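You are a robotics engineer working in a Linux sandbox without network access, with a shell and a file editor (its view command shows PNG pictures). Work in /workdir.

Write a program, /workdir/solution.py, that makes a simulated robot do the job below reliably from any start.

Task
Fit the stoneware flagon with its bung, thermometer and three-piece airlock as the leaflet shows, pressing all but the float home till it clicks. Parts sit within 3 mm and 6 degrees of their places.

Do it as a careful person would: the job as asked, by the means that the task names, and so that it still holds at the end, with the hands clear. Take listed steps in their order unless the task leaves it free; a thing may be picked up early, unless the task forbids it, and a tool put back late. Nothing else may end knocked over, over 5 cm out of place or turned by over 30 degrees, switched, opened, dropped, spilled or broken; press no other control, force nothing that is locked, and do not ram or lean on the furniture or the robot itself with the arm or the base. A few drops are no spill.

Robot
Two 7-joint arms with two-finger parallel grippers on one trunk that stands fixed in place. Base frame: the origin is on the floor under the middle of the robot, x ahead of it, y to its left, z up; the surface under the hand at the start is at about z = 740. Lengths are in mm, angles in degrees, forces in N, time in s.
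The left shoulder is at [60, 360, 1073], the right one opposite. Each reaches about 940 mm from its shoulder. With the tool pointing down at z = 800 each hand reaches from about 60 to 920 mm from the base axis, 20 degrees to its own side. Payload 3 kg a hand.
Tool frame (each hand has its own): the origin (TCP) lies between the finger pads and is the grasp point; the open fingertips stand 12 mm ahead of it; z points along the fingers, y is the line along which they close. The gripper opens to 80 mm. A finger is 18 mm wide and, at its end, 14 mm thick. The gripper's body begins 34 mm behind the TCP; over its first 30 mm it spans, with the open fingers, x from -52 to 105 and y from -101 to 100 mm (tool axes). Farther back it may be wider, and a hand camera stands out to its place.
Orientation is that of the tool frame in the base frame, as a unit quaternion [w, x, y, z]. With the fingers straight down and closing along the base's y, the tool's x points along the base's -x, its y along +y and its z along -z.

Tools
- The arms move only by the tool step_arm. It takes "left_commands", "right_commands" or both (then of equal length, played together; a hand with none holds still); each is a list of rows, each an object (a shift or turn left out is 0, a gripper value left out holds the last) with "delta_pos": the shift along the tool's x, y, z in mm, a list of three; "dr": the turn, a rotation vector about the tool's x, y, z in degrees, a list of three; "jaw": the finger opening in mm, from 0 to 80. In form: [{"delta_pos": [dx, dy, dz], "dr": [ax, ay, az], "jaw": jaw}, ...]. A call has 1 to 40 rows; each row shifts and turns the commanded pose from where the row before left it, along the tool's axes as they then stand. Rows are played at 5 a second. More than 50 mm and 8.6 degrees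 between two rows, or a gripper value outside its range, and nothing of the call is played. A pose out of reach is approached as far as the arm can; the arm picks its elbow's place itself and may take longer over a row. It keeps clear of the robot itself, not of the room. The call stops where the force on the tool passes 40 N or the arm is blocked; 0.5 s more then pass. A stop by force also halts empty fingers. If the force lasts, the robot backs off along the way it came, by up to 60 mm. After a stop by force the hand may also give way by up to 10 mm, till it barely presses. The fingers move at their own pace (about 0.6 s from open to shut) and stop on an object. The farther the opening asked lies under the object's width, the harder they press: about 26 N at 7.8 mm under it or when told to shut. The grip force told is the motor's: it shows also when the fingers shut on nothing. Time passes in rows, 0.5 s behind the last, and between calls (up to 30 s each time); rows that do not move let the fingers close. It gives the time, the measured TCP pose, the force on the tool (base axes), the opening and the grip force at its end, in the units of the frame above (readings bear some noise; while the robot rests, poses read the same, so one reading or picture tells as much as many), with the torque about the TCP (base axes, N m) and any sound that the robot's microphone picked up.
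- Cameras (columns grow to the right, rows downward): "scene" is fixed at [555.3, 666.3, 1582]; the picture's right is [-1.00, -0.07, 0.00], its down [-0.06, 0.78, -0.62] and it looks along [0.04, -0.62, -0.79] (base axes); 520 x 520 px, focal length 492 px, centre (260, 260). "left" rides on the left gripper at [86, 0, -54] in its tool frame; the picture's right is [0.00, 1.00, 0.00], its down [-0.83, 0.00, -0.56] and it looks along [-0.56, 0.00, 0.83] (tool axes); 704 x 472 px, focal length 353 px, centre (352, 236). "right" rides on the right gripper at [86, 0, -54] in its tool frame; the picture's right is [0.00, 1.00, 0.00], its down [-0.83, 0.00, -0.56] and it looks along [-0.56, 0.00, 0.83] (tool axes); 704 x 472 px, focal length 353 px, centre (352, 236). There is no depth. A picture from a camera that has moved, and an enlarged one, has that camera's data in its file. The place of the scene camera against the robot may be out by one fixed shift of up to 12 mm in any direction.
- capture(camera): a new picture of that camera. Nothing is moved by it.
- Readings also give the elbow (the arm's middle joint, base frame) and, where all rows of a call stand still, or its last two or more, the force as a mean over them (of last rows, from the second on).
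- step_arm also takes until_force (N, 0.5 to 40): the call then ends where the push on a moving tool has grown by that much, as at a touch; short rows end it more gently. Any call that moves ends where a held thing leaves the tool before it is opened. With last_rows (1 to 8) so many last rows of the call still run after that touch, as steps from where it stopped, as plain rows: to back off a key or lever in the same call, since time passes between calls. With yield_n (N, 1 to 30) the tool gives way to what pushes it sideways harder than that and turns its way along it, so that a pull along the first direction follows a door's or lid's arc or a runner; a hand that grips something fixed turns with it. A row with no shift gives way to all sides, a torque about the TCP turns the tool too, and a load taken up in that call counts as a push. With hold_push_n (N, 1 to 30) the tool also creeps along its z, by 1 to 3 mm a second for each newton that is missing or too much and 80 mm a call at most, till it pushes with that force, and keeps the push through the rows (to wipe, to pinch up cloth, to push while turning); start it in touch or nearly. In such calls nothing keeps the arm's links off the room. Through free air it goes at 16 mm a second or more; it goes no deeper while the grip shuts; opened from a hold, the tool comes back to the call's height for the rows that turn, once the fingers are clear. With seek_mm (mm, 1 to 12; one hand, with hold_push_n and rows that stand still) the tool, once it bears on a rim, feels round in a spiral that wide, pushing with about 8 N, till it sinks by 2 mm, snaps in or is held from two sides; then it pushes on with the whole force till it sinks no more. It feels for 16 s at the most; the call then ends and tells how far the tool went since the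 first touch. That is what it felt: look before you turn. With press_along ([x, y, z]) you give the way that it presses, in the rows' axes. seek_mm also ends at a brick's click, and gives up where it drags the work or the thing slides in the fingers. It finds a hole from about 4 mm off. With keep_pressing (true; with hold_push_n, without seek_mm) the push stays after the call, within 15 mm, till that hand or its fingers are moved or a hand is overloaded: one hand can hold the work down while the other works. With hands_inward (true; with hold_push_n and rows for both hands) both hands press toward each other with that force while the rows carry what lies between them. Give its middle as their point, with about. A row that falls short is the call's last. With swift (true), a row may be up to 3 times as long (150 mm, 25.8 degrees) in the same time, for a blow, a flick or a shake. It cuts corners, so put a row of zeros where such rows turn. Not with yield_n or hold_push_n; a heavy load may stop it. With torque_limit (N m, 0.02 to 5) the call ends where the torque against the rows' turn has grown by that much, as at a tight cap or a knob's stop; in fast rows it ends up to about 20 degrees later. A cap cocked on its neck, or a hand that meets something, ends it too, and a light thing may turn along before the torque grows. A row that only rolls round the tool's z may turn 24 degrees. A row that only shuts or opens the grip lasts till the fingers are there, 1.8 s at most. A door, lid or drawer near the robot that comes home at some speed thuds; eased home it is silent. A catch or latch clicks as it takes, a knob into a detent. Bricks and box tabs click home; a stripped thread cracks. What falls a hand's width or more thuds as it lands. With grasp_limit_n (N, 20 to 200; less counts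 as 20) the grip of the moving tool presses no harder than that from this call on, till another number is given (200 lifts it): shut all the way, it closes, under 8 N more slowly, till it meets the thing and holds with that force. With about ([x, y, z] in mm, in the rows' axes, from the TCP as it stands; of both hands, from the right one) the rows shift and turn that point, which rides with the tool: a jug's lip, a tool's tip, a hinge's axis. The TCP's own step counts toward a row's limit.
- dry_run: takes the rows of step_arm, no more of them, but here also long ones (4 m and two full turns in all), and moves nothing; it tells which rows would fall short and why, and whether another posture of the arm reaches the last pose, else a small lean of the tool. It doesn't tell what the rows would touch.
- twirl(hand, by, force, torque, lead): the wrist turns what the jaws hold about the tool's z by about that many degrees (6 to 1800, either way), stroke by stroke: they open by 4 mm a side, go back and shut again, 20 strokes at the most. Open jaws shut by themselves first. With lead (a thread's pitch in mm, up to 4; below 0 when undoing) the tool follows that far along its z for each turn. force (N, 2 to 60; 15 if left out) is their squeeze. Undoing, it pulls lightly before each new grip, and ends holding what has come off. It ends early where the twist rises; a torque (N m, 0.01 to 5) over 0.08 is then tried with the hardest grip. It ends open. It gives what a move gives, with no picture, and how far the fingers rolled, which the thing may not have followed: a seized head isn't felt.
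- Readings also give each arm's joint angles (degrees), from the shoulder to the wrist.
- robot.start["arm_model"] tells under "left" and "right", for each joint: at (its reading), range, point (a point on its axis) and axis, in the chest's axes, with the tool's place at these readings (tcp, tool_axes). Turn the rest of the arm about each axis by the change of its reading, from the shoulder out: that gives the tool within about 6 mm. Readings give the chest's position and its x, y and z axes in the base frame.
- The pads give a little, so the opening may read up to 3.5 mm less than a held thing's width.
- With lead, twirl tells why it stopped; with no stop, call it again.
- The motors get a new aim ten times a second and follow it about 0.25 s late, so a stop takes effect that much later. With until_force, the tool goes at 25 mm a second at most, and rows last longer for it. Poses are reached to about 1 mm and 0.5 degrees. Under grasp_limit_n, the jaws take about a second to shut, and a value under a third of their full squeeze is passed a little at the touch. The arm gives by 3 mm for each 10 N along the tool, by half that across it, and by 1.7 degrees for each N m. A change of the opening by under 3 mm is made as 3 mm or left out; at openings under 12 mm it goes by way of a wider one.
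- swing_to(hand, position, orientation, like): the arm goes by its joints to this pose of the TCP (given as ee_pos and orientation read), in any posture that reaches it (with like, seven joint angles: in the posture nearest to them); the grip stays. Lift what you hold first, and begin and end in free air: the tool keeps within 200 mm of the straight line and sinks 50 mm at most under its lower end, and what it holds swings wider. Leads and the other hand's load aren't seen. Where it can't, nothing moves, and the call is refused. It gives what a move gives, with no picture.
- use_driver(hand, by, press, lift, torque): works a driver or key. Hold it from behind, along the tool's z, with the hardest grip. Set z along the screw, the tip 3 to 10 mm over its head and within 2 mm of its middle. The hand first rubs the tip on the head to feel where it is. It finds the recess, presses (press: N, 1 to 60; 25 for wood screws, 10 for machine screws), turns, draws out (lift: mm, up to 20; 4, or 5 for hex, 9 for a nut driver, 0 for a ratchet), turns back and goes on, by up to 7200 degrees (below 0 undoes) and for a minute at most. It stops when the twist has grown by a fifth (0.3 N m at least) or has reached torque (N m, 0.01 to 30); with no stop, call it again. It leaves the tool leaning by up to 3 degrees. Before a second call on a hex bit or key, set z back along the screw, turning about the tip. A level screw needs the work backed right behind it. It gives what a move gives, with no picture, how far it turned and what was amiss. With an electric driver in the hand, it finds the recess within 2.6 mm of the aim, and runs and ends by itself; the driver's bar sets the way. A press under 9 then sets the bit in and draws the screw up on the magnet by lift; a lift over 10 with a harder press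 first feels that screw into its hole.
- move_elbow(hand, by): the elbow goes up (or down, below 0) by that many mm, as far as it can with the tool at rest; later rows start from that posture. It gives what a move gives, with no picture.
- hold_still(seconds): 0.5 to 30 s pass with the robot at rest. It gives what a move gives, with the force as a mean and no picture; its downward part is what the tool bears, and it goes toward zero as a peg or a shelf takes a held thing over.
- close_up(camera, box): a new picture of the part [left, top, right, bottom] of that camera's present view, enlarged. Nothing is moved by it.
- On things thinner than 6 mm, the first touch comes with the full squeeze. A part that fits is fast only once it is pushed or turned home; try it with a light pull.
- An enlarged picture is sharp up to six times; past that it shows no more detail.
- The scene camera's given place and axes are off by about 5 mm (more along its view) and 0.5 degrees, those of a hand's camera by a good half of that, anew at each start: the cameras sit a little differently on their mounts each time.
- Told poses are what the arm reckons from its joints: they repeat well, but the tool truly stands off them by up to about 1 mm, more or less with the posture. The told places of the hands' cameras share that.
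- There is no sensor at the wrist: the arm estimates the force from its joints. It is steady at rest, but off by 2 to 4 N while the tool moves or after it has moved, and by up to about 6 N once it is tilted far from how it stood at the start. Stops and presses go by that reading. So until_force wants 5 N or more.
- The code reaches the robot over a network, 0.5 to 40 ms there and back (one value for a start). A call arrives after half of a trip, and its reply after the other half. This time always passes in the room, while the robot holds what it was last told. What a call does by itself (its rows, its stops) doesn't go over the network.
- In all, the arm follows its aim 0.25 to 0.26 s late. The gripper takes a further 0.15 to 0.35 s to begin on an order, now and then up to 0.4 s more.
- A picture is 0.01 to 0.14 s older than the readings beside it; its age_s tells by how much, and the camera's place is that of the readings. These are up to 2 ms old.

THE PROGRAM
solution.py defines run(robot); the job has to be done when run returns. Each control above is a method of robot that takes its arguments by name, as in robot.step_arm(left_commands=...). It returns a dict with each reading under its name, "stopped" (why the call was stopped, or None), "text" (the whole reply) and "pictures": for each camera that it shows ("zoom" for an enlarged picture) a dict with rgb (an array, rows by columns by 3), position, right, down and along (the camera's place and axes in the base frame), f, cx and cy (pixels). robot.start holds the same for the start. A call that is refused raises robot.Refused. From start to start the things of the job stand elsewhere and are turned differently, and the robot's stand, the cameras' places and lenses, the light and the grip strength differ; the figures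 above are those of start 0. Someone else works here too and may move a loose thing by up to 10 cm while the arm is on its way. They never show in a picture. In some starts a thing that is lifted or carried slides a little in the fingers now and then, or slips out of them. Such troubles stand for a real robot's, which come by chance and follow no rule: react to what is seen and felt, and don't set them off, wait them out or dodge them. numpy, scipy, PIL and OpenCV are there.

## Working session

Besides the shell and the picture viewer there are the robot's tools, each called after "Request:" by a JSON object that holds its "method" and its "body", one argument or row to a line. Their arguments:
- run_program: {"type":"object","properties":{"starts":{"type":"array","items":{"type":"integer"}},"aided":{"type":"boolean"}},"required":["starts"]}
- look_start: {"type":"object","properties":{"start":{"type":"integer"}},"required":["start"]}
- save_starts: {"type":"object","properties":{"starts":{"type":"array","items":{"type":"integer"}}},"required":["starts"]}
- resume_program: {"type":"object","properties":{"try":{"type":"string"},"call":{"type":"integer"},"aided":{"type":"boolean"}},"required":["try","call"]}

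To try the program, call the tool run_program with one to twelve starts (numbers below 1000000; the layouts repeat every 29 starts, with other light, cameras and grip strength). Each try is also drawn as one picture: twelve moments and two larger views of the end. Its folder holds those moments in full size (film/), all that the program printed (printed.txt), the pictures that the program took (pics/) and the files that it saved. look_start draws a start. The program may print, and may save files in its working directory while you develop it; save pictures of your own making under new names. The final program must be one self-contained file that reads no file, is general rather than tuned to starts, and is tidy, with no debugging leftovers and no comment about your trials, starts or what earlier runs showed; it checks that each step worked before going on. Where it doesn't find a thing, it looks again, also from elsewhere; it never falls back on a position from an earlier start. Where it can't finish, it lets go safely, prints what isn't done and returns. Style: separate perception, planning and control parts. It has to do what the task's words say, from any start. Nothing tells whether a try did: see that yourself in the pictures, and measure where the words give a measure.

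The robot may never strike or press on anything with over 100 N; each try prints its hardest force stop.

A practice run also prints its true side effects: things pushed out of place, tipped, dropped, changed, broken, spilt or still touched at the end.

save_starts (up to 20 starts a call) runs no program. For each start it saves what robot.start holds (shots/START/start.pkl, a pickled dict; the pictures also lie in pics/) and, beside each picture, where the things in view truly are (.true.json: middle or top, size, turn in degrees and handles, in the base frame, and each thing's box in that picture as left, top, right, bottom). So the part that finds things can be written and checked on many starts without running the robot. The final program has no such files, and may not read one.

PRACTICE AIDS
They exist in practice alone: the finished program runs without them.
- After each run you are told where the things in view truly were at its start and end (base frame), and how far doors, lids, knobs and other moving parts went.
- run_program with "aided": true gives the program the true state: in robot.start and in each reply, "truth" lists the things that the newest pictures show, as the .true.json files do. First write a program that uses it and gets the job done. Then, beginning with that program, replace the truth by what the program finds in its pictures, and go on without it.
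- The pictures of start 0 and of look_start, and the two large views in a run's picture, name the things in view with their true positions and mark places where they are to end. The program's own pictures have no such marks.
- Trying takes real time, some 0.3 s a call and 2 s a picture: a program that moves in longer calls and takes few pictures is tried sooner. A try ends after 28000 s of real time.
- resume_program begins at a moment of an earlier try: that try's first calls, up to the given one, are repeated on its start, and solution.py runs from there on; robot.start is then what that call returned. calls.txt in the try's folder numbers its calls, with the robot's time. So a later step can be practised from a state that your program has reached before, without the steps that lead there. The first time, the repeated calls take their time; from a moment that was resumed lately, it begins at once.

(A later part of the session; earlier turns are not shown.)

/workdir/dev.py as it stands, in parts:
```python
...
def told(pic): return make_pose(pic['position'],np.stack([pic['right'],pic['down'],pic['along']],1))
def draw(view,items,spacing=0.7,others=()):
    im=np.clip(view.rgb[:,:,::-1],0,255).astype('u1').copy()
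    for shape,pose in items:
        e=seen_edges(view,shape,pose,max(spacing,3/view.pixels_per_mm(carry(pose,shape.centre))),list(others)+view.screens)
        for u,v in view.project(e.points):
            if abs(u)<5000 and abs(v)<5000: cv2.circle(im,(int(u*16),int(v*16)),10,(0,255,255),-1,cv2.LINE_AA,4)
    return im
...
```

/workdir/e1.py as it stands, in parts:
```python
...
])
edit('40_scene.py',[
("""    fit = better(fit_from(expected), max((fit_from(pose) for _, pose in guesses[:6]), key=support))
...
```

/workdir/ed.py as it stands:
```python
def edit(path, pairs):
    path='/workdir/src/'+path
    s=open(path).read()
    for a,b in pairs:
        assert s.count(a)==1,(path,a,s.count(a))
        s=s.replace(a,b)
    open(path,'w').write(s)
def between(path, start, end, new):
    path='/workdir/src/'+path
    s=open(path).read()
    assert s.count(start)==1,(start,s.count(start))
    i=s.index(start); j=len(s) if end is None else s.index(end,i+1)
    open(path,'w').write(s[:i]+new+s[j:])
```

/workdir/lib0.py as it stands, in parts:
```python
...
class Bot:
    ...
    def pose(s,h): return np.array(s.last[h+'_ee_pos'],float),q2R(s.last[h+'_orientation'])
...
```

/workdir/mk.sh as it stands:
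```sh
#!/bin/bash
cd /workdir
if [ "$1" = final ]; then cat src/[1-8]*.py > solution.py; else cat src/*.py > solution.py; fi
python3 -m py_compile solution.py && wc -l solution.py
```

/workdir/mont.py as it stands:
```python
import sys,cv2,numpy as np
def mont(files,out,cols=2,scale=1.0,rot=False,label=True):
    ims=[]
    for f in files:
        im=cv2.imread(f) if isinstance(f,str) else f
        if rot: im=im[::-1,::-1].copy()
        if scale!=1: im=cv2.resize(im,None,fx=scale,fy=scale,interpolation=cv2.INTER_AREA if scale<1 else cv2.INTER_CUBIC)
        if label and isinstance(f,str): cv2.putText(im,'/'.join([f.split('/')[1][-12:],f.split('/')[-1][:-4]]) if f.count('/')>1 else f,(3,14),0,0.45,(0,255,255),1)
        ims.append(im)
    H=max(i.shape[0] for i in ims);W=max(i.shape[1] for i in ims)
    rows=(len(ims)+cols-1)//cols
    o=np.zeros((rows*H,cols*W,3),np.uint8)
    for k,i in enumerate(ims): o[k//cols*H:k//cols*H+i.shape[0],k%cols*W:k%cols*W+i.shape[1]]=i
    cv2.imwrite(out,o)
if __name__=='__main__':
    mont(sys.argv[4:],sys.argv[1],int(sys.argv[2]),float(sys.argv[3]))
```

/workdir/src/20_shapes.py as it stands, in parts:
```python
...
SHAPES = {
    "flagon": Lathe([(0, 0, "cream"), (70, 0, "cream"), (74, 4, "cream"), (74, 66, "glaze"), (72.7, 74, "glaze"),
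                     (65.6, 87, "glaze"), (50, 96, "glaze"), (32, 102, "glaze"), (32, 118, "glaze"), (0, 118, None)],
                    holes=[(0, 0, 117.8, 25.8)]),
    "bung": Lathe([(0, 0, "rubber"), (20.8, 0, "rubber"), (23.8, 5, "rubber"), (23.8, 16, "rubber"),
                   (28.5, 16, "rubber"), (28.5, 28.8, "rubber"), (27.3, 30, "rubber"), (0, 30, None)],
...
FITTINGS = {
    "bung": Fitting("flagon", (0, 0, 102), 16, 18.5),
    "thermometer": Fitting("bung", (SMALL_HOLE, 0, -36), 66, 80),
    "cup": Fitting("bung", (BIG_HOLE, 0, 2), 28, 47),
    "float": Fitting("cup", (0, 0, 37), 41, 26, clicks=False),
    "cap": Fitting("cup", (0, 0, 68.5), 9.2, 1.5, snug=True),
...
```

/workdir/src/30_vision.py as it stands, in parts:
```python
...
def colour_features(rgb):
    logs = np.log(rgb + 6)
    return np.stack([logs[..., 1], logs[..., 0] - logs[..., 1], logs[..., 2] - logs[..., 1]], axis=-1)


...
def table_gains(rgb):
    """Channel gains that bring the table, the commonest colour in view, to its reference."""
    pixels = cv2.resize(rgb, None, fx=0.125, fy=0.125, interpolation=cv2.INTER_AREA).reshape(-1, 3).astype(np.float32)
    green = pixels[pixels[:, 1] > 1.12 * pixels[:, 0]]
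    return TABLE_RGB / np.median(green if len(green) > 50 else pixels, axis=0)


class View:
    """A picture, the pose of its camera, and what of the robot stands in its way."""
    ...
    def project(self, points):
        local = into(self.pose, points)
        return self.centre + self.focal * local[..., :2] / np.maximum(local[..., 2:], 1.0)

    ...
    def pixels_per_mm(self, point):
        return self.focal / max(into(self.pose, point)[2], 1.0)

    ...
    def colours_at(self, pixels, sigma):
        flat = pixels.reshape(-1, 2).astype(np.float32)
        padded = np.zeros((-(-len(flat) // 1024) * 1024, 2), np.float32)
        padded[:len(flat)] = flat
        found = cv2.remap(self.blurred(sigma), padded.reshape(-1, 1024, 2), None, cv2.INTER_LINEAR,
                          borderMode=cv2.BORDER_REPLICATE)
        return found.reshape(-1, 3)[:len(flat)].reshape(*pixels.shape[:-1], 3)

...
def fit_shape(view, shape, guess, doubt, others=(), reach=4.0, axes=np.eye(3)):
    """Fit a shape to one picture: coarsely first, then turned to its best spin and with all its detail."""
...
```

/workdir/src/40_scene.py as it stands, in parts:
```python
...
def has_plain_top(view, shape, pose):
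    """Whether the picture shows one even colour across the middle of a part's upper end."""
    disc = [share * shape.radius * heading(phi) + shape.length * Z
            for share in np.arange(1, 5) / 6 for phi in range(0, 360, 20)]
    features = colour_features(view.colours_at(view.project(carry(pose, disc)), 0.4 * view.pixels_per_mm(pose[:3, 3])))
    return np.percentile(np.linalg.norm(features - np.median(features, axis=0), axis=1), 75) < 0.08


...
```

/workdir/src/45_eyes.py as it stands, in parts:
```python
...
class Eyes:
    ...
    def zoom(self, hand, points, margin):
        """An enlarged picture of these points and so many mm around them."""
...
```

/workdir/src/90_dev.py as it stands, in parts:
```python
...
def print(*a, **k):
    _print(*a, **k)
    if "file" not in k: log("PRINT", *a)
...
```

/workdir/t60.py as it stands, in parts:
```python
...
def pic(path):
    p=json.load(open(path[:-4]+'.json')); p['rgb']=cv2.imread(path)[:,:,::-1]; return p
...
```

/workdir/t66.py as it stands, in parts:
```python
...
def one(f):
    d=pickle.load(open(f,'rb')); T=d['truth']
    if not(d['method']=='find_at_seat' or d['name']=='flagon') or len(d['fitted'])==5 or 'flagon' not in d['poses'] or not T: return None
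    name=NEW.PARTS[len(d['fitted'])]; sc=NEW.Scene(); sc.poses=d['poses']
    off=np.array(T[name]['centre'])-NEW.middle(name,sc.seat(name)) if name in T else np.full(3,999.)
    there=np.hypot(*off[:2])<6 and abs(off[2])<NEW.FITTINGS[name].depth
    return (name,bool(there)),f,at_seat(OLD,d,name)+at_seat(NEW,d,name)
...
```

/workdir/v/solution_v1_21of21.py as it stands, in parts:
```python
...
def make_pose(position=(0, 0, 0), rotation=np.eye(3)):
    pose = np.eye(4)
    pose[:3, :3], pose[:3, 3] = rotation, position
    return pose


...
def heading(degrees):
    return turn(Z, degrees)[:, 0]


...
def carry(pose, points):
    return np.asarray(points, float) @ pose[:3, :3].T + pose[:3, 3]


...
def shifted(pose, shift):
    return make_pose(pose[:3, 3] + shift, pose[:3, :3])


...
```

Request:
{"method": "run_program", "body": {
  "starts": [290000,290001,290002,290003,290004,290005,290006,290008,290009,290010,290011,290012],
  "aided": false
}}

```text
start 290000: the program ran to its end; ended at 350 s after 301 calls; force stops 0; side effects: none; picture: runs/049_start290000/film.png
truly, at the start (base frame, mm): stoneware flagon middle [636.0, -10.0, 799.0], turned -31.0 degrees; airlock float middle [776.0, -110.0, 759.0], turned -88.0 degrees; two-hole bung middle [518.0, 187.0, 755.0], turned 42.0 degrees; thermometer middle [788.0, -262.0, 800.0], turned -120.0 degrees; airlock cup middle [668.0, -186.0, 756.0], turned 139.0 degrees; airlock cap middle [629.0, 372.0, 747.0], turned 54.0 degrees; oak block middle [806.0, -230.0, 758.0], turned -120.0 degrees
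truly, at the end (base frame, mm): stoneware flagon middle [636.0, -9.0, 799.0], turned -30.0 degrees; airlock float middle [641.0, -21.0, 900.0], turned -59.0 degrees; two-hole bung middle [636.0, -9.0, 857.0], turned 117.0 degrees; thermometer middle [628.0, 6.0, 863.0], turned -122.0 degrees; airlock cup middle [642.0, -20.0, 883.0], turned -52.0 degrees; airlock cap middle [642.0, -20.0, 919.0], turned 40.0 degrees
float: the float is not in its seat
All parts are fitted.

start 290001: the program ran to its end; ended at 337 s after 277 calls; force stops 0; side effects: none; picture: runs/049_start290001/film.png
truly, at the start (base frame, mm): stoneware flagon middle [701.0, -81.0, 799.0], turned 74.0 degrees; airlock float middle [390.0, 30.0, 759.0], turned -40.0 degrees; two-hole bung middle [701.0, 174.0, 755.0], turned 178.0 degrees; thermometer middle [739.0, -358.0, 800.0], turned -104.0 degrees; airlock cup middle [522.0, -120.0, 756.0], turned -17.0 degrees; airlock cap middle [556.0, 22.0, 747.0], turned -113.0 degrees; oak block middle [747.0, -322.0, 758.0], turned -104.0 degrees
truly, at the end (base frame, mm): stoneware flagon middle [701.0, -81.0, 799.0], turned 73.0 degrees; two-hole bung middle [701.0, -81.0, 857.0], turned -93.0 degrees; thermometer middle [700.0, -98.0, 863.0], turned -104.0 degrees; airlock cup middle [702.0, -69.0, 883.0], turned 106.0 degrees; airlock cap middle [702.0, -69.0, 919.0], turned -113.0 degrees
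All parts are fitted.

start 290002: the program ran to its end; ended at 346 s after 286 calls; force stops 0; side effects: none; picture: runs/049_start290002/film.png
truly, at the start (base frame, mm): stoneware flagon middle [604.0, 107.0, 799.0], turned -111.0 degrees; airlock float middle [679.0, 246.0, 759.0], turned -51.0 degrees; two-hole bung middle [641.0, 317.0, 755.0], turned 18.0 degrees; thermometer middle [626.0, -114.0, 800.0], turned -77.0 degrees; airlock cup middle [746.0, -91.0, 756.0], turned -38.0 degrees; airlock cap middle [565.0, 418.0, 747.0], turned 9.0 degrees; oak block middle [617.0, -78.0, 758.0], turned -77.0 degrees
truly, at the end (base frame, mm): stoneware flagon middle [604.0, 107.0, 799.0], turned -111.0 degrees; airlock float middle [596.0, 102.0, 900.0], turned -41.0 degrees; two-hole bung middle [604.0, 107.0, 857.0], turned 32.0 degrees; thermometer middle [619.0, 117.0, 863.0], turned -78.0 degrees; airlock cup middle [594.0, 101.0, 883.0], turned 84.0 degrees; airlock cap middle [594.0, 101.0, 919.0], turned 9.0 degrees
cup: the cup is no longer under the fingers
All parts are fitted.

start 290003: the program ran to its end; ended at 372 s after 303 calls; force stops 0; side effects: none; picture: runs/049_start290003/film.png
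truly, at the start (base frame, mm): stoneware flagon middle [498.0, 5.0, 799.0], turned -89.0 degrees; airlock float middle [787.0, 136.0, 759.0], turned 161.0 degrees; two-hole bung middle [691.0, 85.0, 755.0], turned 112.0 degrees; thermometer middle [671.0, -217.0, 800.0], turned -73.0 degrees; airlock cup middle [546.0, -260.0, 756.0], turned 20.0 degrees; airlock cap middle [566.0, 250.0, 747.0], turned 115.0 degrees; oak block middle [660.0, -182.0, 758.0], turned -73.0 degrees; leaflet middle [941.0, 123.0, 873.0], turned -87.0 degrees
truly, at the end (base frame, mm): stoneware flagon middle [498.0, 5.0, 799.0], turned -89.0 degrees; airlock float middle [508.0, 11.0, 900.0], turned 177.0 degrees; two-hole bung middle [498.0, 5.0, 857.0], turned -148.0 degrees; thermometer middle [484.0, -4.0, 863.0], turned -74.0 degrees; airlock cup middle [508.0, 12.0, 883.0], turned 43.0 degrees; airlock cap middle [508.0, 12.0, 919.0], turned 155.0 degrees
bung: the bung is no longer under the fingers
All parts are fitted.

start 290004: the program ran to its end; ended at 527 s after 376 calls; force stops 0; side effects: none; picture: runs/049_start290004/film.png
truly, at the start (base frame, mm): stoneware flagon middle [467.0, 16.0, 799.0], turned 89.0 degrees; airlock float middle [628.0, 233.0, 759.0], turned 16.0 degrees; two-hole bung middle [707.0, 84.0, 755.0], turned -81.0 degrees; thermometer middle [603.0, -287.0, 800.0], turned -116.0 degrees; airlock cup middle [725.0, -188.0, 756.0], turned 171.0 degrees; airlock cap middle [805.0, -36.0, 747.0], turned -94.0 degrees; leaflet middle [899.0, 307.0, 873.0], turned -96.0 degrees; oak block middle [618.0, -253.0, 758.0], turned -116.0 degrees
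truly, at the end (base frame, mm): stoneware flagon middle [467.0, 16.0, 799.0], turned 89.0 degrees; airlock float middle [477.0, 10.0, 900.0], turned 14.0 degrees; two-hole bung middle [467.0, 16.0, 857.0], turned 159.0 degrees; thermometer middle [451.0, 22.0, 863.0], turned -117.0 degrees; airlock cup middle [478.0, 12.0, 883.0], turned -16.0 degrees; airlock cap middle [478.0, 12.0, 919.0], turned 164.0 degrees
cap: the cap slipped out of the fingers
cap: the cap slipped out of the fingers
cap: the cap has moved
All parts are fitted.

start 290005: the program ran to its end; ended at 381 s after 330 calls; force stops 0; side effects: none; picture: runs/049_start290005/film.png
truly, at the start (base frame, mm): stoneware flagon middle [646.0, 18.0, 799.0], turned -8.0 degrees; airlock float middle [760.0, 105.0, 759.0], turned 6.0 degrees; two-hole bung middle [664.0, 259.0, 755.0], turned 62.0 degrees; thermometer middle [581.0, -201.0, 800.0], turned -66.0 degrees; airlock cup middle [811.0, -200.0, 756.0], turned 39.0 degrees; airlock cap middle [535.0, 237.0, 747.0], turned 131.0 degrees; oak block middle [566.0, -167.0, 758.0], turned -66.0 degrees
truly, at the end (base frame, mm): stoneware flagon middle [644.0, 19.0, 799.0], turned -7.0 degrees; airlock float middle [645.0, 7.0, 900.0], turned 5.0 degrees; two-hole bung middle [644.0, 19.0, 857.0], turned 103.0 degrees; thermometer middle [640.0, 35.0, 863.0], turned -56.0 degrees; airlock cup middle [646.0, 7.0, 883.0], turned -56.0 degrees; airlock cap middle [646.0, 7.0, 919.0], turned 113.0 degrees
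thermometer: the thermometer slipped out of the fingers
All parts are fitted.

start 290006: the program ran to its end; ended at 327 s after 271 calls; force stops 0; side effects: none; picture: runs/049_start290006/film.png
truly, at the start (base frame, mm): stoneware flagon middle [567.0, 175.0, 799.0], turned 150.0 degrees; airlock float middle [660.0, -37.0, 759.0], turned 81.0 degrees; two-hole bung middle [747.0, 267.0, 755.0], turned 58.0 degrees; thermometer middle [649.0, -295.0, 800.0], turned -111.0 degrees; airlock cup middle [560.0, -68.0, 756.0], turned -106.0 degrees; airlock cap middle [690.0, -147.0, 747.0], turned -159.0 degrees; oak block middle [661.0, -261.0, 758.0], turned -111.0 degrees; leaflet middle [913.0, 250.0, 873.0], turned -89.0 degrees
truly, at the end (base frame, mm): stoneware flagon middle [567.0, 175.0, 799.0], turned 150.0 degrees; airlock float middle [555.0, 175.0, 900.0], turned 82.0 degrees; two-hole bung middle [567.0, 175.0, 857.0], turned -1.0 degrees; thermometer middle [584.0, 175.0, 863.0], turned -114.0 degrees; airlock cup middle [555.0, 176.0, 883.0], turned -164.0 degrees; airlock cap middle [555.0, 176.0, 919.0], turned 170.0 degrees
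All parts are fitted.

start 290008: the program ran to its end; ended at 333 s after 284 calls; force stops 0; side effects: none; picture: runs/049_start290008/film.png
truly, at the start (base frame, mm): stoneware flagon middle [730.0, 56.0, 799.0], turned -180.0 degrees; airlock float middle [621.0, 138.0, 759.0], turned -120.0 degrees; two-hole bung middle [709.0, 225.0, 755.0], turned -86.0 degrees; thermometer middle [769.0, -204.0, 800.0], turned -62.0 degrees; airlock cup middle [678.0, -130.0, 756.0], turned -166.0 degrees; airlock cap middle [564.0, 211.0, 747.0], turned 164.0 degrees; oak block middle [751.0, -172.0, 758.0], turned -62.0 degrees
truly, at the end (base frame, mm): stoneware flagon middle [730.0, 55.0, 799.0], turned -180.0 degrees; airlock float middle [727.0, 44.0, 900.0], turned -135.0 degrees; two-hole bung middle [730.0, 55.0, 857.0], turned 79.0 degrees; thermometer middle [733.0, 72.0, 863.0], turned -64.0 degrees; airlock cup middle [727.0, 44.0, 883.0], turned -107.0 degrees; airlock cap middle [727.0, 44.0, 919.0], turned 164.0 degrees
All parts are fitted.

start 290009: the program ran to its end; ended at 365 s after 295 calls; force stops 0; side effects: none; picture: runs/049_start290009/film.png
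truly, at the start (base frame, mm): stoneware flagon middle [721.0, -22.0, 799.0], turned 147.0 degrees; airlock float middle [543.0, 292.0, 759.0], turned -31.0 degrees; two-hole bung middle [686.0, 190.0, 755.0], turned -79.0 degrees; thermometer middle [773.0, -245.0, 800.0], turned -97.0 degrees; airlock cup middle [543.0, 32.0, 756.0], turned 162.0 degrees; airlock cap middle [760.0, 169.0, 747.0], turned 98.0 degrees; oak block middle [777.0, -208.0, 758.0], turned -97.0 degrees; leaflet middle [909.0, 315.0, 873.0], turned -90.0 degrees
truly, at the end (base frame, mm): stoneware flagon middle [722.0, -22.0, 799.0], turned 147.0 degrees; airlock float middle [719.0, -11.0, 900.0], turned -1.0 degrees; two-hole bung middle [722.0, -22.0, 857.0], turned -80.0 degrees; thermometer middle [725.0, -38.0, 863.0], turned -94.0 degrees; airlock cup middle [720.0, -10.0, 883.0], turned 58.0 degrees; airlock cap middle [720.0, -10.0, 919.0], turned 68.0 degrees
cup: the cup is no longer under the fingers
All parts are fitted.

start 290010: the program ran to its end; ended at 502 s after 362 calls; force stops 0; side effects: none; picture: runs/049_start290010/film.png
truly, at the start (base frame, mm): stoneware flagon middle [695.0, -138.0, 799.0], turned 92.0 degrees; airlock float middle [804.0, -133.0, 759.0], turned -80.0 degrees; two-hole bung middle [655.0, -10.0, 755.0], turned 16.0 degrees; thermometer middle [863.0, -282.0, 800.0], turned -61.0 degrees; airlock cup middle [705.0, -407.0, 756.0], turned 84.0 degrees; airlock cap middle [667.0, 249.0, 747.0], turned 114.0 degrees
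truly, at the end (base frame, mm): stoneware flagon middle [697.0, -141.0, 799.0], turned 94.0 degrees; two-hole bung middle [697.0, -141.0, 857.0], turned 92.0 degrees; thermometer middle [696.0, -124.0, 863.0], turned -31.0 degrees; airlock cup middle [697.0, -153.0, 883.0], turned -65.0 degrees; airlock cap middle [697.0, -153.0, 919.0], turned 167.0 degrees
cap: the cap slipped out of the fingers
All parts are fitted.

start 290011: the program ran to its end; ended at 331 s after 269 calls; force stops 0; side effects: none; picture: runs/049_start290011/film.png
truly, at the start (base frame, mm): stoneware flagon middle [724.0, -43.0, 799.0], turned -142.0 degrees; airlock float middle [742.0, 94.0, 759.0], turned 57.0 degrees; two-hole bung middle [634.0, 163.0, 755.0], turned 5.0 degrees; thermometer middle [750.0, -268.0, 800.0], turned -98.0 degrees; airlock cup middle [512.0, -116.0, 756.0], turned 102.0 degrees; airlock cap middle [563.0, 65.0, 747.0], turned 82.0 degrees; oak block middle [754.0, -231.0, 758.0], turned -98.0 degrees
truly, at the end (base frame, mm): stoneware flagon middle [724.0, -44.0, 799.0], turned -142.0 degrees; airlock float middle [720.0, -33.0, 900.0], turned 58.0 degrees; two-hole bung middle [724.0, -44.0, 857.0], turned -70.0 degrees; thermometer middle [729.0, -60.0, 863.0], turned -94.0 degrees; airlock cup middle [720.0, -33.0, 883.0], turned 121.0 degrees; airlock cap middle [720.0, -33.0, 919.0], turned 82.0 degrees
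All parts are fitted.

start 290012: the program ran to its end; ended at 368 s after 298 calls; force stops 0; side effects: none; picture: runs/049_start290012/film.png
truly, at the start (base frame, mm): stoneware flagon middle [681.0, 75.0, 799.0], turned 100.0 degrees; airlock float middle [558.0, 148.0, 759.0], turned 31.0 degrees; two-hole bung middle [708.0, 282.0, 755.0], turned 69.0 degrees; thermometer middle [708.0, -239.0, 800.0], turned -54.0 degrees; airlock cup middle [820.0, -219.0, 756.0], turned -72.0 degrees; airlock cap middle [469.0, 91.0, 747.0], turned -161.0 degrees; oak block middle [686.0, -209.0, 758.0], turned -54.0 degrees
truly, at the end (base frame, mm): stoneware flagon middle [680.0, 75.0, 799.0], turned 101.0 degrees; airlock float middle [680.0, 63.0, 900.0], turned 15.0 degrees; two-hole bung middle [680.0, 75.0, 857.0], turned 86.0 degrees; thermometer middle [682.0, 92.0, 863.0], turned -55.0 degrees; airlock cup middle [679.0, 63.0, 883.0], turned -76.0 degrees; airlock cap middle [679.0, 63.0, 919.0], turned -160.0 degrees
All parts are fitted.
```

```bash
cd /workdir && ls runs/049_start290000/pics/*.png | tail -26 | xargs -n1 basename | tr '\n' ' '; python3 mont.py v/u_float3.png 4 0.5 $(ls runs/049_start290001/pics/*zoom.png | tail -6 | sed -n '1p;6p') $(ls runs/049_start290010/pics/*zoom.png | tail -6 | sed -n '1p;6p') $(ls runs/049_start290000/pics/*zoom.png | tail -16 | head -8)
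```

```text
247_zoom.png 249_zoom.png 253_zoom.png 259_right.png 260_zoom.png 261_zoom.png 264_zoom.png 265_zoom.png 277_zoom.png 281_left.png 282_zoom.png 283_zoom.png 284_zoom.png 285_zoom.png 293_left.png 294_zoom.png 297_zoom.png 300_zoom.png 304_zoom.png 309_left.png 310_zoom.png 311_zoom.png 313_zoom.png 314_zoom.png 320_zoom.png 336_zoom.png 
```

View /workdir/v/u_float3.png

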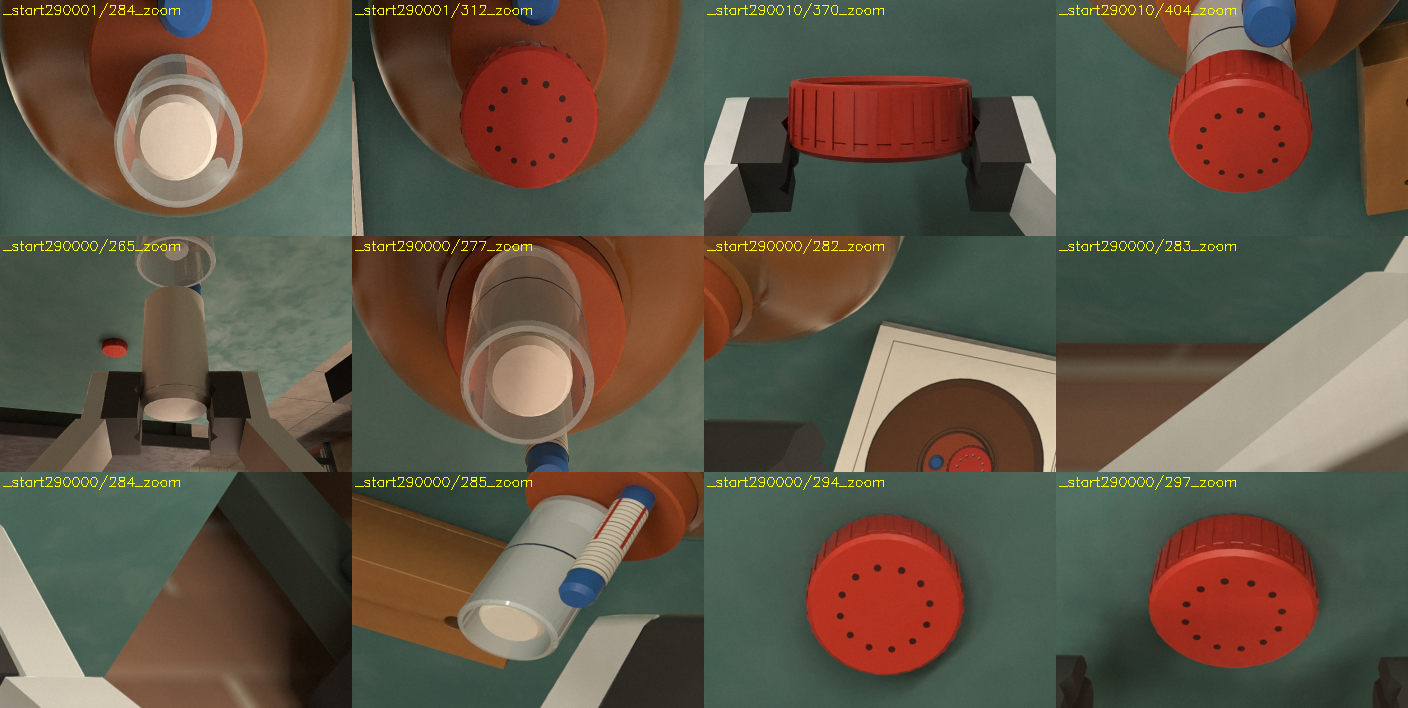

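```bash
cd /workdir && cat > t69.py <<'EOF'
from t60 import *
run='runs/049_start290000/pics/'
G=table_gains(pic(run+'000_right.png')['rgb']); print(G)
p=pic(run+'277_zoom.png'); v=View(p,told(p),G)
cup=fit_shape(v,SHAPES['cup'],make_pose([642,-20,844]),(8,8,.05,.05,.05,10),[],6.); print(cup.share,cup.pose[:3,3])
seat=cup.pose@make_pose(FITTINGS['float'].seat); others=[(SHAPES['cup'],cup.pose)]; ims=[]
for s in ([0,0,0],[.7,0,0],[-.7,0,0],[0,.7,0],[0,-.7,0]):
    f=fit_shape(v,SHAPES['float'],shifted(seat,s),(1.5,1.5,.1,.1,.1,10),others,3.)
    print(round(f.share,2),f.count,f.pose[:3,3]-seat[:3,3],has_plain_top(v,SHAPES['float'],f.pose),colour_features(v.colours_at(v.project(carry(f.pose,[Z*37.7])),2)))
    if not ims: ims.append(draw(v,[(SHAPES['float'],f.pose)],others=others))
mont(ims+sorted(glob.glob('runs/049_start290010/pics/*zoom.png'))[-5:-2],'v/t69.png',4,.55)
EOF
python3 t69.py
```

```text
[0.87 1.07 1.15]
0.3255131964809384 [639.26 -18.07 843.99]
0.59 76 [-0.   -1.56 -0.01] False [[ 5.17 -0.02 -0.1 ]]
0.59 76 [-0.   -1.56 -0.01] False [[ 5.17 -0.02 -0.1 ]]
0.6 77 [-0.   -1.55 -0.01] False [[ 5.17 -0.02 -0.1 ]]
0.61 76 [-0.   -1.56 -0.01] False [[ 5.17 -0.02 -0.1 ]]
0.59 76 [-0.   -1.56 -0.01] False [[ 5.17 -0.02 -0.1 ]]
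```

View /workdir/v/t69.png

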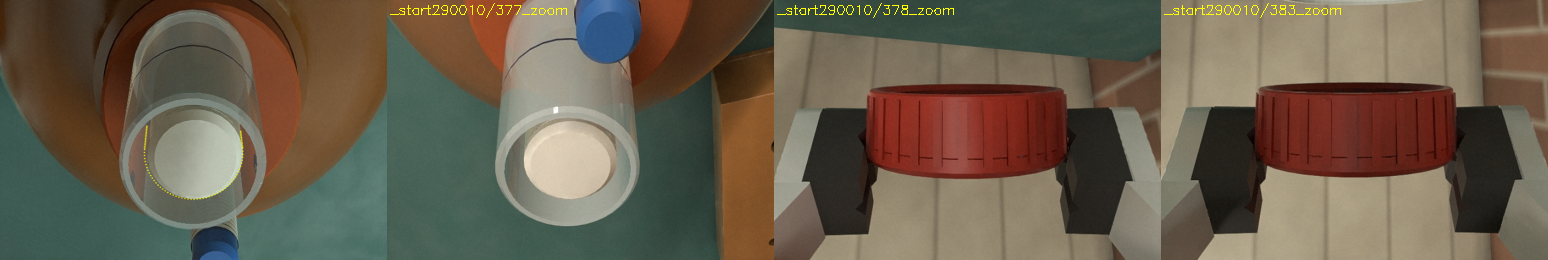

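```bash
cd /workdir && cat > t70.py <<'EOF'
from t65 import *
import t65,t60
def uneven(view,pose,radius,height,q):
    disc=np.array([share*radius*heading(phi)+height*Z for share in (0.25,0.5,0.75,1) for phi in range(0,360,20)])
    features=colour_features(view.colours_at(view.project(carry(pose,disc)),0.4*view.pixels_per_mm(pose[:3,3])))
    rest=np.linalg.norm(features-disc@np.linalg.lstsq(disc,features,rcond=None)[0],axis=1)
    return np.median(rest) if q==90 else np.percentile(rest,75)
t65.unevenness=uneven
files=[f for f in sorted(glob.glob('runs/0[234]*/v*.pkl')) if f[5:8]>='024']
with Pool(2) as p: R=[r for r in p.map(one,files,8) if r]
np.set_printoptions(precision=3)
for there in (True,False):
    for lo,hi in ((0,40),(40,100)):
        a=np.array([r[2] for r in R if r[0]==there and lo<=r[2][1]<hi and r[2][2]>.2])
        if len(a): print(there,lo,hi,len(a)); print(np.percentile(a[:,[4,6]],[0,5,50,95,100],axis=0).T)
run='runs/049_start290000/pics/'
p=t60.pic(run+'277_zoom.png'); v=View(p,told(p),table_gains(t60.pic(run+'000_right.png')['rgb']))
print([uneven(v,make_pose([639.26,-19.6,881]),7.,37.7,q) for q in (75,90)])
EOF
python3 t70.py
```

```text
True 0 40 224
[[0.002 0.003 0.004 0.008 0.021]
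 [0.001 0.002 0.003 0.005 0.012]]
True 40 100 101
[[0.003 0.003 0.005 0.055 0.164]
 [0.002 0.002 0.003 0.04  0.122]]
False 0 40 67
[[0.082 0.109 0.131 0.151 0.16 ]
 [0.05  0.068 0.088 0.121 0.144]]
False 40 100 1
[[0.106 0.106 0.106 0.106 0.106]
 [0.072 0.072 0.072 0.072 0.072]]
[np.float64(0.02198552892746576), np.float64(0.013749975841132559)]
```

```bash
cd /workdir && python3 - <<'EOF'
from ed import *
edit('40_scene.py',[('''    """Whether the picture shows one even colour across the middle of a part's upper end."""
    disc = [share * shape.radius * heading(phi) + shape.length * Z
            for share in np.arange(1, 5) / 6 for phi in range(0, 360, 20)]
''','''    """Whether the middle of a part's upper end shows one colour, but for an even slope of the light."""
    disc = np.array([share * shape.radius * heading(phi) + shape.length * Z
                     for share in np.arange(1, 5) / 6 for phi in range(0, 360, 20)])
'''),('''    return np.percentile(np.linalg.norm(features - np.median(features, axis=0), axis=1), 75) < 0.08
''','''    even = disc @ np.linalg.lstsq(disc, features, rcond=None)[0]
    return np.percentile(np.linalg.norm(features - even, axis=1), 75) < 0.045
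''')])
EOF
python3 t69.py | tail -2; sed "s/    name=NEW.PARTS\[len(d\['fitted'\])\];/    if len(d['fitted'])!=3: return None\n&/" t66.py > t71.py && python3 t71.py; ./mk.sh final && awk 'length>120' solution.py; cp -r src src_bak7; md5sum solution.py
```

```text
0.61 76 [-0.   -1.56 -0.01] True [[ 5.17 -0.02 -0.1 ]]
0.59 76 [-0.   -1.56 -0.01] True [[ 5.17 -0.02 -0.1 ]]
WRONG ('float', True) runs/036_start59/v0240.pkl [0.   0.28 0.   0.28]
('float', False) 127 old found 21.0 [0.16 0.5  0.62] new found 0.0 [0.16 0.5  0.62]
('float', True) 63 old found 62.0 [0.28 0.46 0.91] new found 62.0 [0.28 0.46 0.91]
2017 solution.py
cd0eef180c15765a8bae5137c4f32af2  solution.py
```

Request:
{"method": "run_program", "body": {
  "starts": [290013,290014],
  "aided": false
}}

```text
start 290013: the program ran to its end; ended at 351 s after 286 calls; force stops 0; side effects: none; picture: runs/050_start290013/film.png
truly, at the start (base frame, mm): stoneware flagon middle [685.0, 62.0, 799.0], turned 58.0 degrees; airlock float middle [619.0, -79.0, 759.0], turned -99.0 degrees; two-hole bung middle [442.0, 68.0, 755.0], turned -71.0 degrees; thermometer middle [724.0, -287.0, 800.0], turned -80.0 degrees; airlock cup middle [553.0, -288.0, 756.0], turned 130.0 degrees; airlock cap middle [528.0, 229.0, 747.0], turned 84.0 degrees; oak block middle [717.0, -251.0, 758.0], turned -80.0 degrees; leaflet middle [945.0, 275.0, 873.0], turned -90.0 degrees
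truly, at the end (base frame, mm): stoneware flagon middle [686.0, 62.0, 799.0], turned 58.0 degrees; airlock float middle [687.0, 51.0, 900.0], turned -98.0 degrees; two-hole bung middle [686.0, 62.0, 857.0], turned 95.0 degrees; thermometer middle [684.0, 79.0, 863.0], turned -82.0 degrees; airlock cup middle [687.0, 50.0, 883.0], turned -74.0 degrees; airlock cap middle [687.0, 50.0, 919.0], turned 84.0 degrees
All parts are fitted.

start 290014: the program ran to its end; ended at 461 s after 353 calls; force stops 0; side effects: none; picture: runs/050_start290014/film.png
truly, at the start (base frame, mm): stoneware flagon middle [730.0, 64.0, 799.0], turned -128.0 degrees; airlock float middle [707.0, 236.0, 759.0], turned -171.0 degrees; two-hole bung middle [575.0, 161.0, 755.0], turned -171.0 degrees; thermometer middle [753.0, -292.0, 800.0], turned -104.0 degrees; airlock cup middle [550.0, -207.0, 756.0], turned -8.0 degrees; airlock cap middle [783.0, 341.0, 747.0], turned 32.0 degrees; oak block middle [762.0, -256.0, 758.0], turned -104.0 degrees
truly, at the end (base frame, mm): stoneware flagon middle [730.0, 64.0, 799.0], turned -128.0 degrees; airlock float middle [729.0, 51.0, 900.0], turned 160.0 degrees; two-hole bung middle [730.0, 64.0, 857.0], turned 84.0 degrees; thermometer middle [732.0, 81.0, 863.0], turned -107.0 degrees; airlock cup middle [729.0, 52.0, 883.0], turned -127.0 degrees; airlock cap middle [729.0, 52.0, 919.0], turned -13.0 degrees
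cup: the cup slipped out of the fingers
cup: the cup slipped out of the fingers
All parts are fitted.
```

Request:
{"method": "run_program", "body": {
  "starts": [290015,290016,290017,290018,290019,290020,290022,290023,290024,290025,290026,290027],
  "aided": false
}}

```text
start 290015: the program ran to its end; ended at 956 s after 627 calls; force stops 0; side effects: hb dust cap on the floor; picture: runs/051_start290015/film.png
truly, at the start (base frame, mm): stoneware flagon middle [739.0, 117.0, 799.0], turned -10.0 degrees; airlock float middle [570.0, 276.0, 759.0], turned -30.0 degrees; two-hole bung middle [487.0, 89.0, 755.0], turned -112.0 degrees; thermometer middle [722.0, -130.0, 800.0], turned -95.0 degrees; airlock cup middle [625.0, -144.0, 756.0], turned -145.0 degrees; airlock cap middle [516.0, 421.0, 747.0], turned 99.0 degrees; oak block middle [724.0, -93.0, 758.0], turned -95.0 degrees
truly, at the end (base frame, mm): stoneware flagon middle [740.0, 118.0, 799.0], turned -10.0 degrees; two-hole bung middle [740.0, 118.0, 857.0], turned -19.0 degrees; thermometer middle [756.0, 113.0, 863.0], turned -95.0 degrees; airlock cup middle [728.0, 122.0, 883.0], turned 180.0 degrees
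bung: the bung is no longer under the fingers
bung: the bung slipped out of the fingers
cap: the cap slipped out of the fingers
cap: the cap slipped out of the fingers
cap: the cap slipped out of the fingers
cap: not found: cap
cap: not found: cap
cap: not found: cap
cap: not found: cap
Not fitted: cap

start 290016: the program ran to its end; ended at 313 s after 267 calls; force stops 0; side effects: none; picture: runs/051_start290016/film.png
truly, at the start (base frame, mm): stoneware flagon middle [531.0, -69.0, 799.0], turned 174.0 degrees; airlock float middle [617.0, 64.0, 759.0], turned -173.0 degrees; two-hole bung middle [615.0, 135.0, 755.0], turned -57.0 degrees; thermometer middle [591.0, -396.0, 800.0], turned -104.0 degrees; airlock cup middle [689.0, 49.0, 756.0], turned 110.0 degrees; airlock cap middle [743.0, 171.0, 747.0], turned -45.0 degrees; oak block middle [599.0, -360.0, 758.0], turned -104.0 degrees; leaflet middle [951.0, 206.0, 873.0], turned -86.0 degrees
truly, at the end (base frame, mm): stoneware flagon middle [531.0, -70.0, 799.0], turned 173.0 degrees; airlock float middle [530.0, -59.0, 900.0], turned 171.0 degrees; two-hole bung middle [531.0, -70.0, 857.0], turned -87.0 degrees; thermometer middle [531.0, -87.0, 863.0], turned -103.0 degrees; airlock cup middle [530.0, -58.0, 883.0], turned 105.0 degrees; airlock cap middle [530.0, -58.0, 919.0], turned -60.0 degrees; oak block middle [599.0, -361.0, 758.0], turned -104.0 degrees
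All parts are fitted.

start 290017: the program ran to its end; ended at 317 s after 260 calls; force stops 0; side effects: none; picture: runs/051_start290017/film.png
truly, at the start (base frame, mm): stoneware flagon middle [468.0, 31.0, 799.0], turned 32.0 degrees; airlock float middle [710.0, -64.0, 759.0], turned 129.0 degrees; two-hole bung middle [677.0, 128.0, 755.0], turned 133.0 degrees; thermometer middle [712.0, -334.0, 800.0], turned -63.0 degrees; airlock cup middle [505.0, -201.0, 756.0], turned -35.0 degrees; airlock cap middle [451.0, 194.0, 747.0], turned 138.0 degrees; oak block middle [695.0, -301.0, 758.0], turned -63.0 degrees; leaflet middle [884.0, 251.0, 873.0], turned -93.0 degrees
truly, at the end (base frame, mm): stoneware flagon middle [468.0, 31.0, 799.0], turned 32.0 degrees; airlock float middle [468.0, 18.0, 900.0], turned 145.0 degrees; two-hole bung middle [468.0, 31.0, 857.0], turned 91.0 degrees; thermometer middle [468.0, 48.0, 863.0], turned -60.0 degrees; airlock cup middle [468.0, 19.0, 883.0], turned -76.0 degrees; airlock cap middle [468.0, 19.0, 919.0], turned 168.0 degrees
All parts are fitted.

start 290018: the program ran to its end; ended at 355 s after 310 calls; force stops 0; side effects: none; picture: runs/051_start290018/film.png
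truly, at the start (base frame, mm): stoneware flagon middle [691.0, 69.0, 799.0], turned -5.0 degrees; airlock float middle [431.0, 134.0, 759.0], turned 80.0 degrees; two-hole bung middle [686.0, 253.0, 755.0], turned 89.0 degrees; thermometer middle [742.0, -283.0, 800.0], turned -74.0 degrees; airlock cup middle [588.0, -305.0, 756.0], turned 165.0 degrees; airlock cap middle [560.0, 202.0, 747.0], turned -4.0 degrees; oak block middle [731.0, -247.0, 758.0], turned -74.0 degrees; leaflet middle [914.0, 152.0, 873.0], turned -88.0 degrees
truly, at the end (base frame, mm): stoneware flagon middle [692.0, 69.0, 799.0], turned -5.0 degrees; airlock float middle [681.0, 69.0, 900.0], turned 112.0 degrees; two-hole bung middle [692.0, 69.0, 857.0], turned -12.0 degrees; thermometer middle [708.0, 65.0, 863.0], turned -79.0 degrees; airlock cup middle [680.0, 71.0, 883.0], turned -180.0 degrees; airlock cap middle [680.0, 71.0, 919.0], turned -4.0 degrees
bung: the bung slipped out of the fingers
All parts are fitted.

start 290019: the program ran to its end; ended at 312 s after 264 calls; force stops 0; side effects: none; picture: runs/051_start290019/film.png
truly, at the start (base frame, mm): stoneware flagon middle [708.0, -23.0, 799.0], turned -108.0 degrees; airlock float middle [585.0, 190.0, 759.0], turned 58.0 degrees; two-hole bung middle [561.0, -73.0, 755.0], turned 4.0 degrees; thermometer middle [709.0, -243.0, 800.0], turned -66.0 degrees; airlock cup middle [571.0, -187.0, 756.0], turned -122.0 degrees; airlock cap middle [506.0, 81.0, 747.0], turned -134.0 degrees; oak block middle [693.0, -210.0, 758.0], turned -66.0 degrees
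truly, at the end (base frame, mm): stoneware flagon middle [706.0, -22.0, 799.0], turned -107.0 degrees; airlock float middle [694.0, -21.0, 900.0], turned 61.0 degrees; two-hole bung middle [706.0, -22.0, 857.0], turned -10.0 degrees; thermometer middle [723.0, -25.0, 863.0], turned -63.0 degrees; airlock cup middle [694.0, -20.0, 883.0], turned -175.0 degrees; airlock cap middle [694.0, -20.0, 919.0], turned -164.0 degrees
All parts are fitted.

start 290020: the program ran to its end; ended at 334 s after 273 calls; force stops 0; side effects: none; picture: runs/051_start290020/film.png
truly, at the start (base frame, mm): stoneware flagon middle [713.0, 68.0, 799.0], turned -82.0 degrees; airlock float middle [508.0, 71.0, 759.0], turned 160.0 degrees; two-hole bung middle [424.0, -3.0, 755.0], turned 143.0 degrees; thermometer middle [691.0, -144.0, 800.0], turned -56.0 degrees; airlock cup middle [804.0, -96.0, 756.0], turned 97.0 degrees; airlock cap middle [564.0, 219.0, 747.0], turned -158.0 degrees; oak block middle [670.0, -114.0, 758.0], turned -56.0 degrees; leaflet middle [933.0, 271.0, 873.0], turned -94.0 degrees
truly, at the end (base frame, mm): stoneware flagon middle [713.0, 67.0, 799.0], turned -82.0 degrees; airlock float middle [716.0, 56.0, 900.0], turned 156.0 degrees; two-hole bung middle [713.0, 67.0, 857.0], turned 99.0 degrees; thermometer middle [710.0, 84.0, 863.0], turned -73.0 degrees; airlock cup middle [715.0, 56.0, 883.0], turned -67.0 degrees; airlock cap middle [715.0, 56.0, 919.0], turned -177.0 degrees
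All parts are fitted.

start 290022: the program ran to its end; ended at 324 s after 278 calls; force stops 0; side effects: none; picture: runs/051_start290022/film.png
truly, at the start (base frame, mm): stoneware flagon middle [544.0, 107.0, 799.0], turned 8.0 degrees; airlock float middle [592.0, 255.0, 759.0], turned -20.0 degrees; two-hole bung middle [759.0, 137.0, 755.0], turned -127.0 degrees; thermometer middle [637.0, -142.0, 800.0], turned -59.0 degrees; airlock cup middle [806.0, -111.0, 756.0], turned 74.0 degrees; airlock cap middle [639.0, 349.0, 747.0], turned 138.0 degrees; oak block middle [618.0, -111.0, 758.0], turned -59.0 degrees; leaflet middle [957.0, 287.0, 873.0], turned -92.0 degrees
truly, at the end (base frame, mm): stoneware flagon middle [543.0, 108.0, 799.0], turned 8.0 degrees; airlock float middle [551.0, 99.0, 900.0], turned -20.0 degrees; two-hole bung middle [543.0, 108.0, 857.0], turned 128.0 degrees; thermometer middle [533.0, 121.0, 863.0], turned -56.0 degrees; airlock cup middle [551.0, 98.0, 883.0], turned -45.0 degrees; airlock cap middle [551.0, 98.0, 919.0], turned 138.0 degrees
All parts are fitted.

start 290023: the program ran to its end; ended at 460 s after 363 calls; force stops 0; side effects: none; picture: runs/051_start290023/film.png
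truly, at the start (base frame, mm): stoneware flagon middle [730.0, -100.0, 799.0], turned -90.0 degrees; airlock float middle [859.0, -273.0, 759.0], turned 73.0 degrees; two-hole bung middle [629.0, 108.0, 755.0], turned -118.0 degrees; thermometer middle [750.0, -381.0, 800.0], turned -110.0 degrees; airlock cup middle [573.0, -52.0, 756.0], turned -96.0 degrees; airlock cap middle [747.0, 48.0, 747.0], turned -118.0 degrees
truly, at the end (base frame, mm): stoneware flagon middle [730.0, -101.0, 799.0], turned -90.0 degrees; airlock float middle [719.0, -105.0, 900.0], turned 149.0 degrees; two-hole bung middle [730.0, -101.0, 857.0], turned 18.0 degrees; thermometer middle [746.0, -95.0, 863.0], turned -113.0 degrees; airlock cup middle [718.0, -104.0, 883.0], turned -144.0 degrees; airlock cap middle [718.0, -104.0, 919.0], turned -58.0 degrees
bung: the bung slipped out of the fingers
float: the float slipped out of the fingers
All parts are fitted.

start 290024: the program ran to its end; ended at 384 s after 313 calls; force stops 0; side effects: none; picture: runs/051_start290024/film.png
truly, at the start (base frame, mm): stoneware flagon middle [804.0, -72.0, 799.0], turned -90.0 degrees; airlock float middle [633.0, 51.0, 759.0], turned -74.0 degrees; two-hole bung middle [838.0, 252.0, 755.0], turned -164.0 degrees; thermometer middle [635.0, -222.0, 800.0], turned -54.0 degrees; airlock cup middle [550.0, -21.0, 756.0], turned 94.0 degrees; airlock cap middle [682.0, -15.0, 747.0], turned -62.0 degrees; oak block middle [613.0, -193.0, 758.0], turned -54.0 degrees
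truly, at the end (base frame, mm): stoneware flagon middle [804.0, -72.0, 799.0], turned -90.0 degrees; two-hole bung middle [804.0, -72.0, 857.0], turned 77.0 degrees; thermometer middle [808.0, -55.0, 863.0], turned -81.0 degrees; airlock cup middle [801.0, -84.0, 883.0], turned -87.0 degrees; airlock cap middle [801.0, -84.0, 919.0], turned 96.0 degrees
cap: the cap is no longer under the fingers
All parts are fitted.

start 290025: the program ran to its end; ended at 397 s after 327 calls; force stops 0; side effects: none; picture: runs/051_start290025/film.png
truly, at the start (base frame, mm): stoneware flagon middle [710.0, 56.0, 799.0], turned 167.0 degrees; airlock float middle [713.0, 184.0, 759.0], turned -86.0 degrees; two-hole bung middle [614.0, 210.0, 755.0], turned -78.0 degrees; thermometer middle [558.0, -87.0, 800.0], turned -90.0 degrees; airlock cup middle [612.0, -228.0, 756.0], turned -154.0 degrees; airlock cap middle [686.0, 413.0, 747.0], turned -4.0 degrees; oak block middle [557.0, -50.0, 758.0], turned -90.0 degrees
truly, at the end (base frame, mm): stoneware flagon middle [710.0, 55.0, 799.0], turned 167.0 degrees; airlock float middle [699.0, 58.0, 900.0], turned -41.0 degrees; two-hole bung middle [710.0, 55.0, 857.0], turned -18.0 degrees; thermometer middle [726.0, 50.0, 863.0], turned -90.0 degrees; airlock cup middle [699.0, 59.0, 883.0], turned -178.0 degrees; airlock cap middle [699.0, 59.0, 919.0], turned -30.0 degrees
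cap: the cap is no longer under the fingers
cap: the cap slipped out of the fingers
cap: the cap has moved
All parts are fitted.

start 290026: the program ran to its end; ended at 345 s after 289 calls; force stops 0; side effects: none; picture: runs/051_start290026/film.png
truly, at the start (base frame, mm): stoneware flagon middle [484.0, 26.0, 799.0], turned 47.0 degrees; airlock float middle [600.0, 253.0, 759.0], turned -61.0 degrees; two-hole bung middle [632.0, -138.0, 755.0], turned 169.0 degrees; thermometer middle [732.0, -338.0, 800.0], turned -109.0 degrees; airlock cup middle [562.0, -236.0, 756.0], turned 14.0 degrees; airlock cap middle [677.0, 57.0, 747.0], turned 76.0 degrees; leaflet middle [839.0, 92.0, 873.0], turned -87.0 degrees; oak block middle [744.0, -302.0, 758.0], turned -109.0 degrees
truly, at the end (base frame, mm): stoneware flagon middle [485.0, 26.0, 799.0], turned 47.0 degrees; airlock float middle [486.0, 15.0, 900.0], turned -78.0 degrees; two-hole bung middle [485.0, 26.0, 857.0], turned 96.0 degrees; thermometer middle [483.0, 43.0, 863.0], turned -108.0 degrees; airlock cup middle [486.0, 14.0, 883.0], turned -75.0 degrees; airlock cap middle [486.0, 14.0, 919.0], turned 121.0 degrees
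float: the float is no longer under the fingers
All parts are fitted.

start 290027: the program ran to its end; ended at 359 s after 285 calls; force stops 0; side effects: none; picture: runs/051_start290027/film.png
truly, at the start (base frame, mm): stoneware flagon middle [598.0, -59.0, 799.0], turned -18.0 degrees; airlock float middle [798.0, -59.0, 759.0], turned -35.0 degrees; two-hole bung middle [603.0, 105.0, 755.0], turned 108.0 degrees; thermometer middle [749.0, -345.0, 800.0], turned -70.0 degrees; airlock cup middle [778.0, 33.0, 756.0], turned -91.0 degrees; airlock cap middle [746.0, 119.0, 747.0], turned 148.0 degrees; oak block middle [736.0, -311.0, 758.0], turned -70.0 degrees; leaflet middle [915.0, 291.0, 873.0], turned -89.0 degrees
truly, at the end (base frame, mm): stoneware flagon middle [598.0, -59.0, 799.0], turned -18.0 degrees; airlock float middle [598.0, -70.0, 900.0], turned -7.0 degrees; two-hole bung middle [598.0, -59.0, 857.0], turned 93.0 degrees; thermometer middle [597.0, -42.0, 863.0], turned -71.0 degrees; airlock cup middle [599.0, -71.0, 883.0], turned -77.0 degrees; airlock cap middle [599.0, -71.0, 919.0], turned 133.0 degrees
All parts are fitted.
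```

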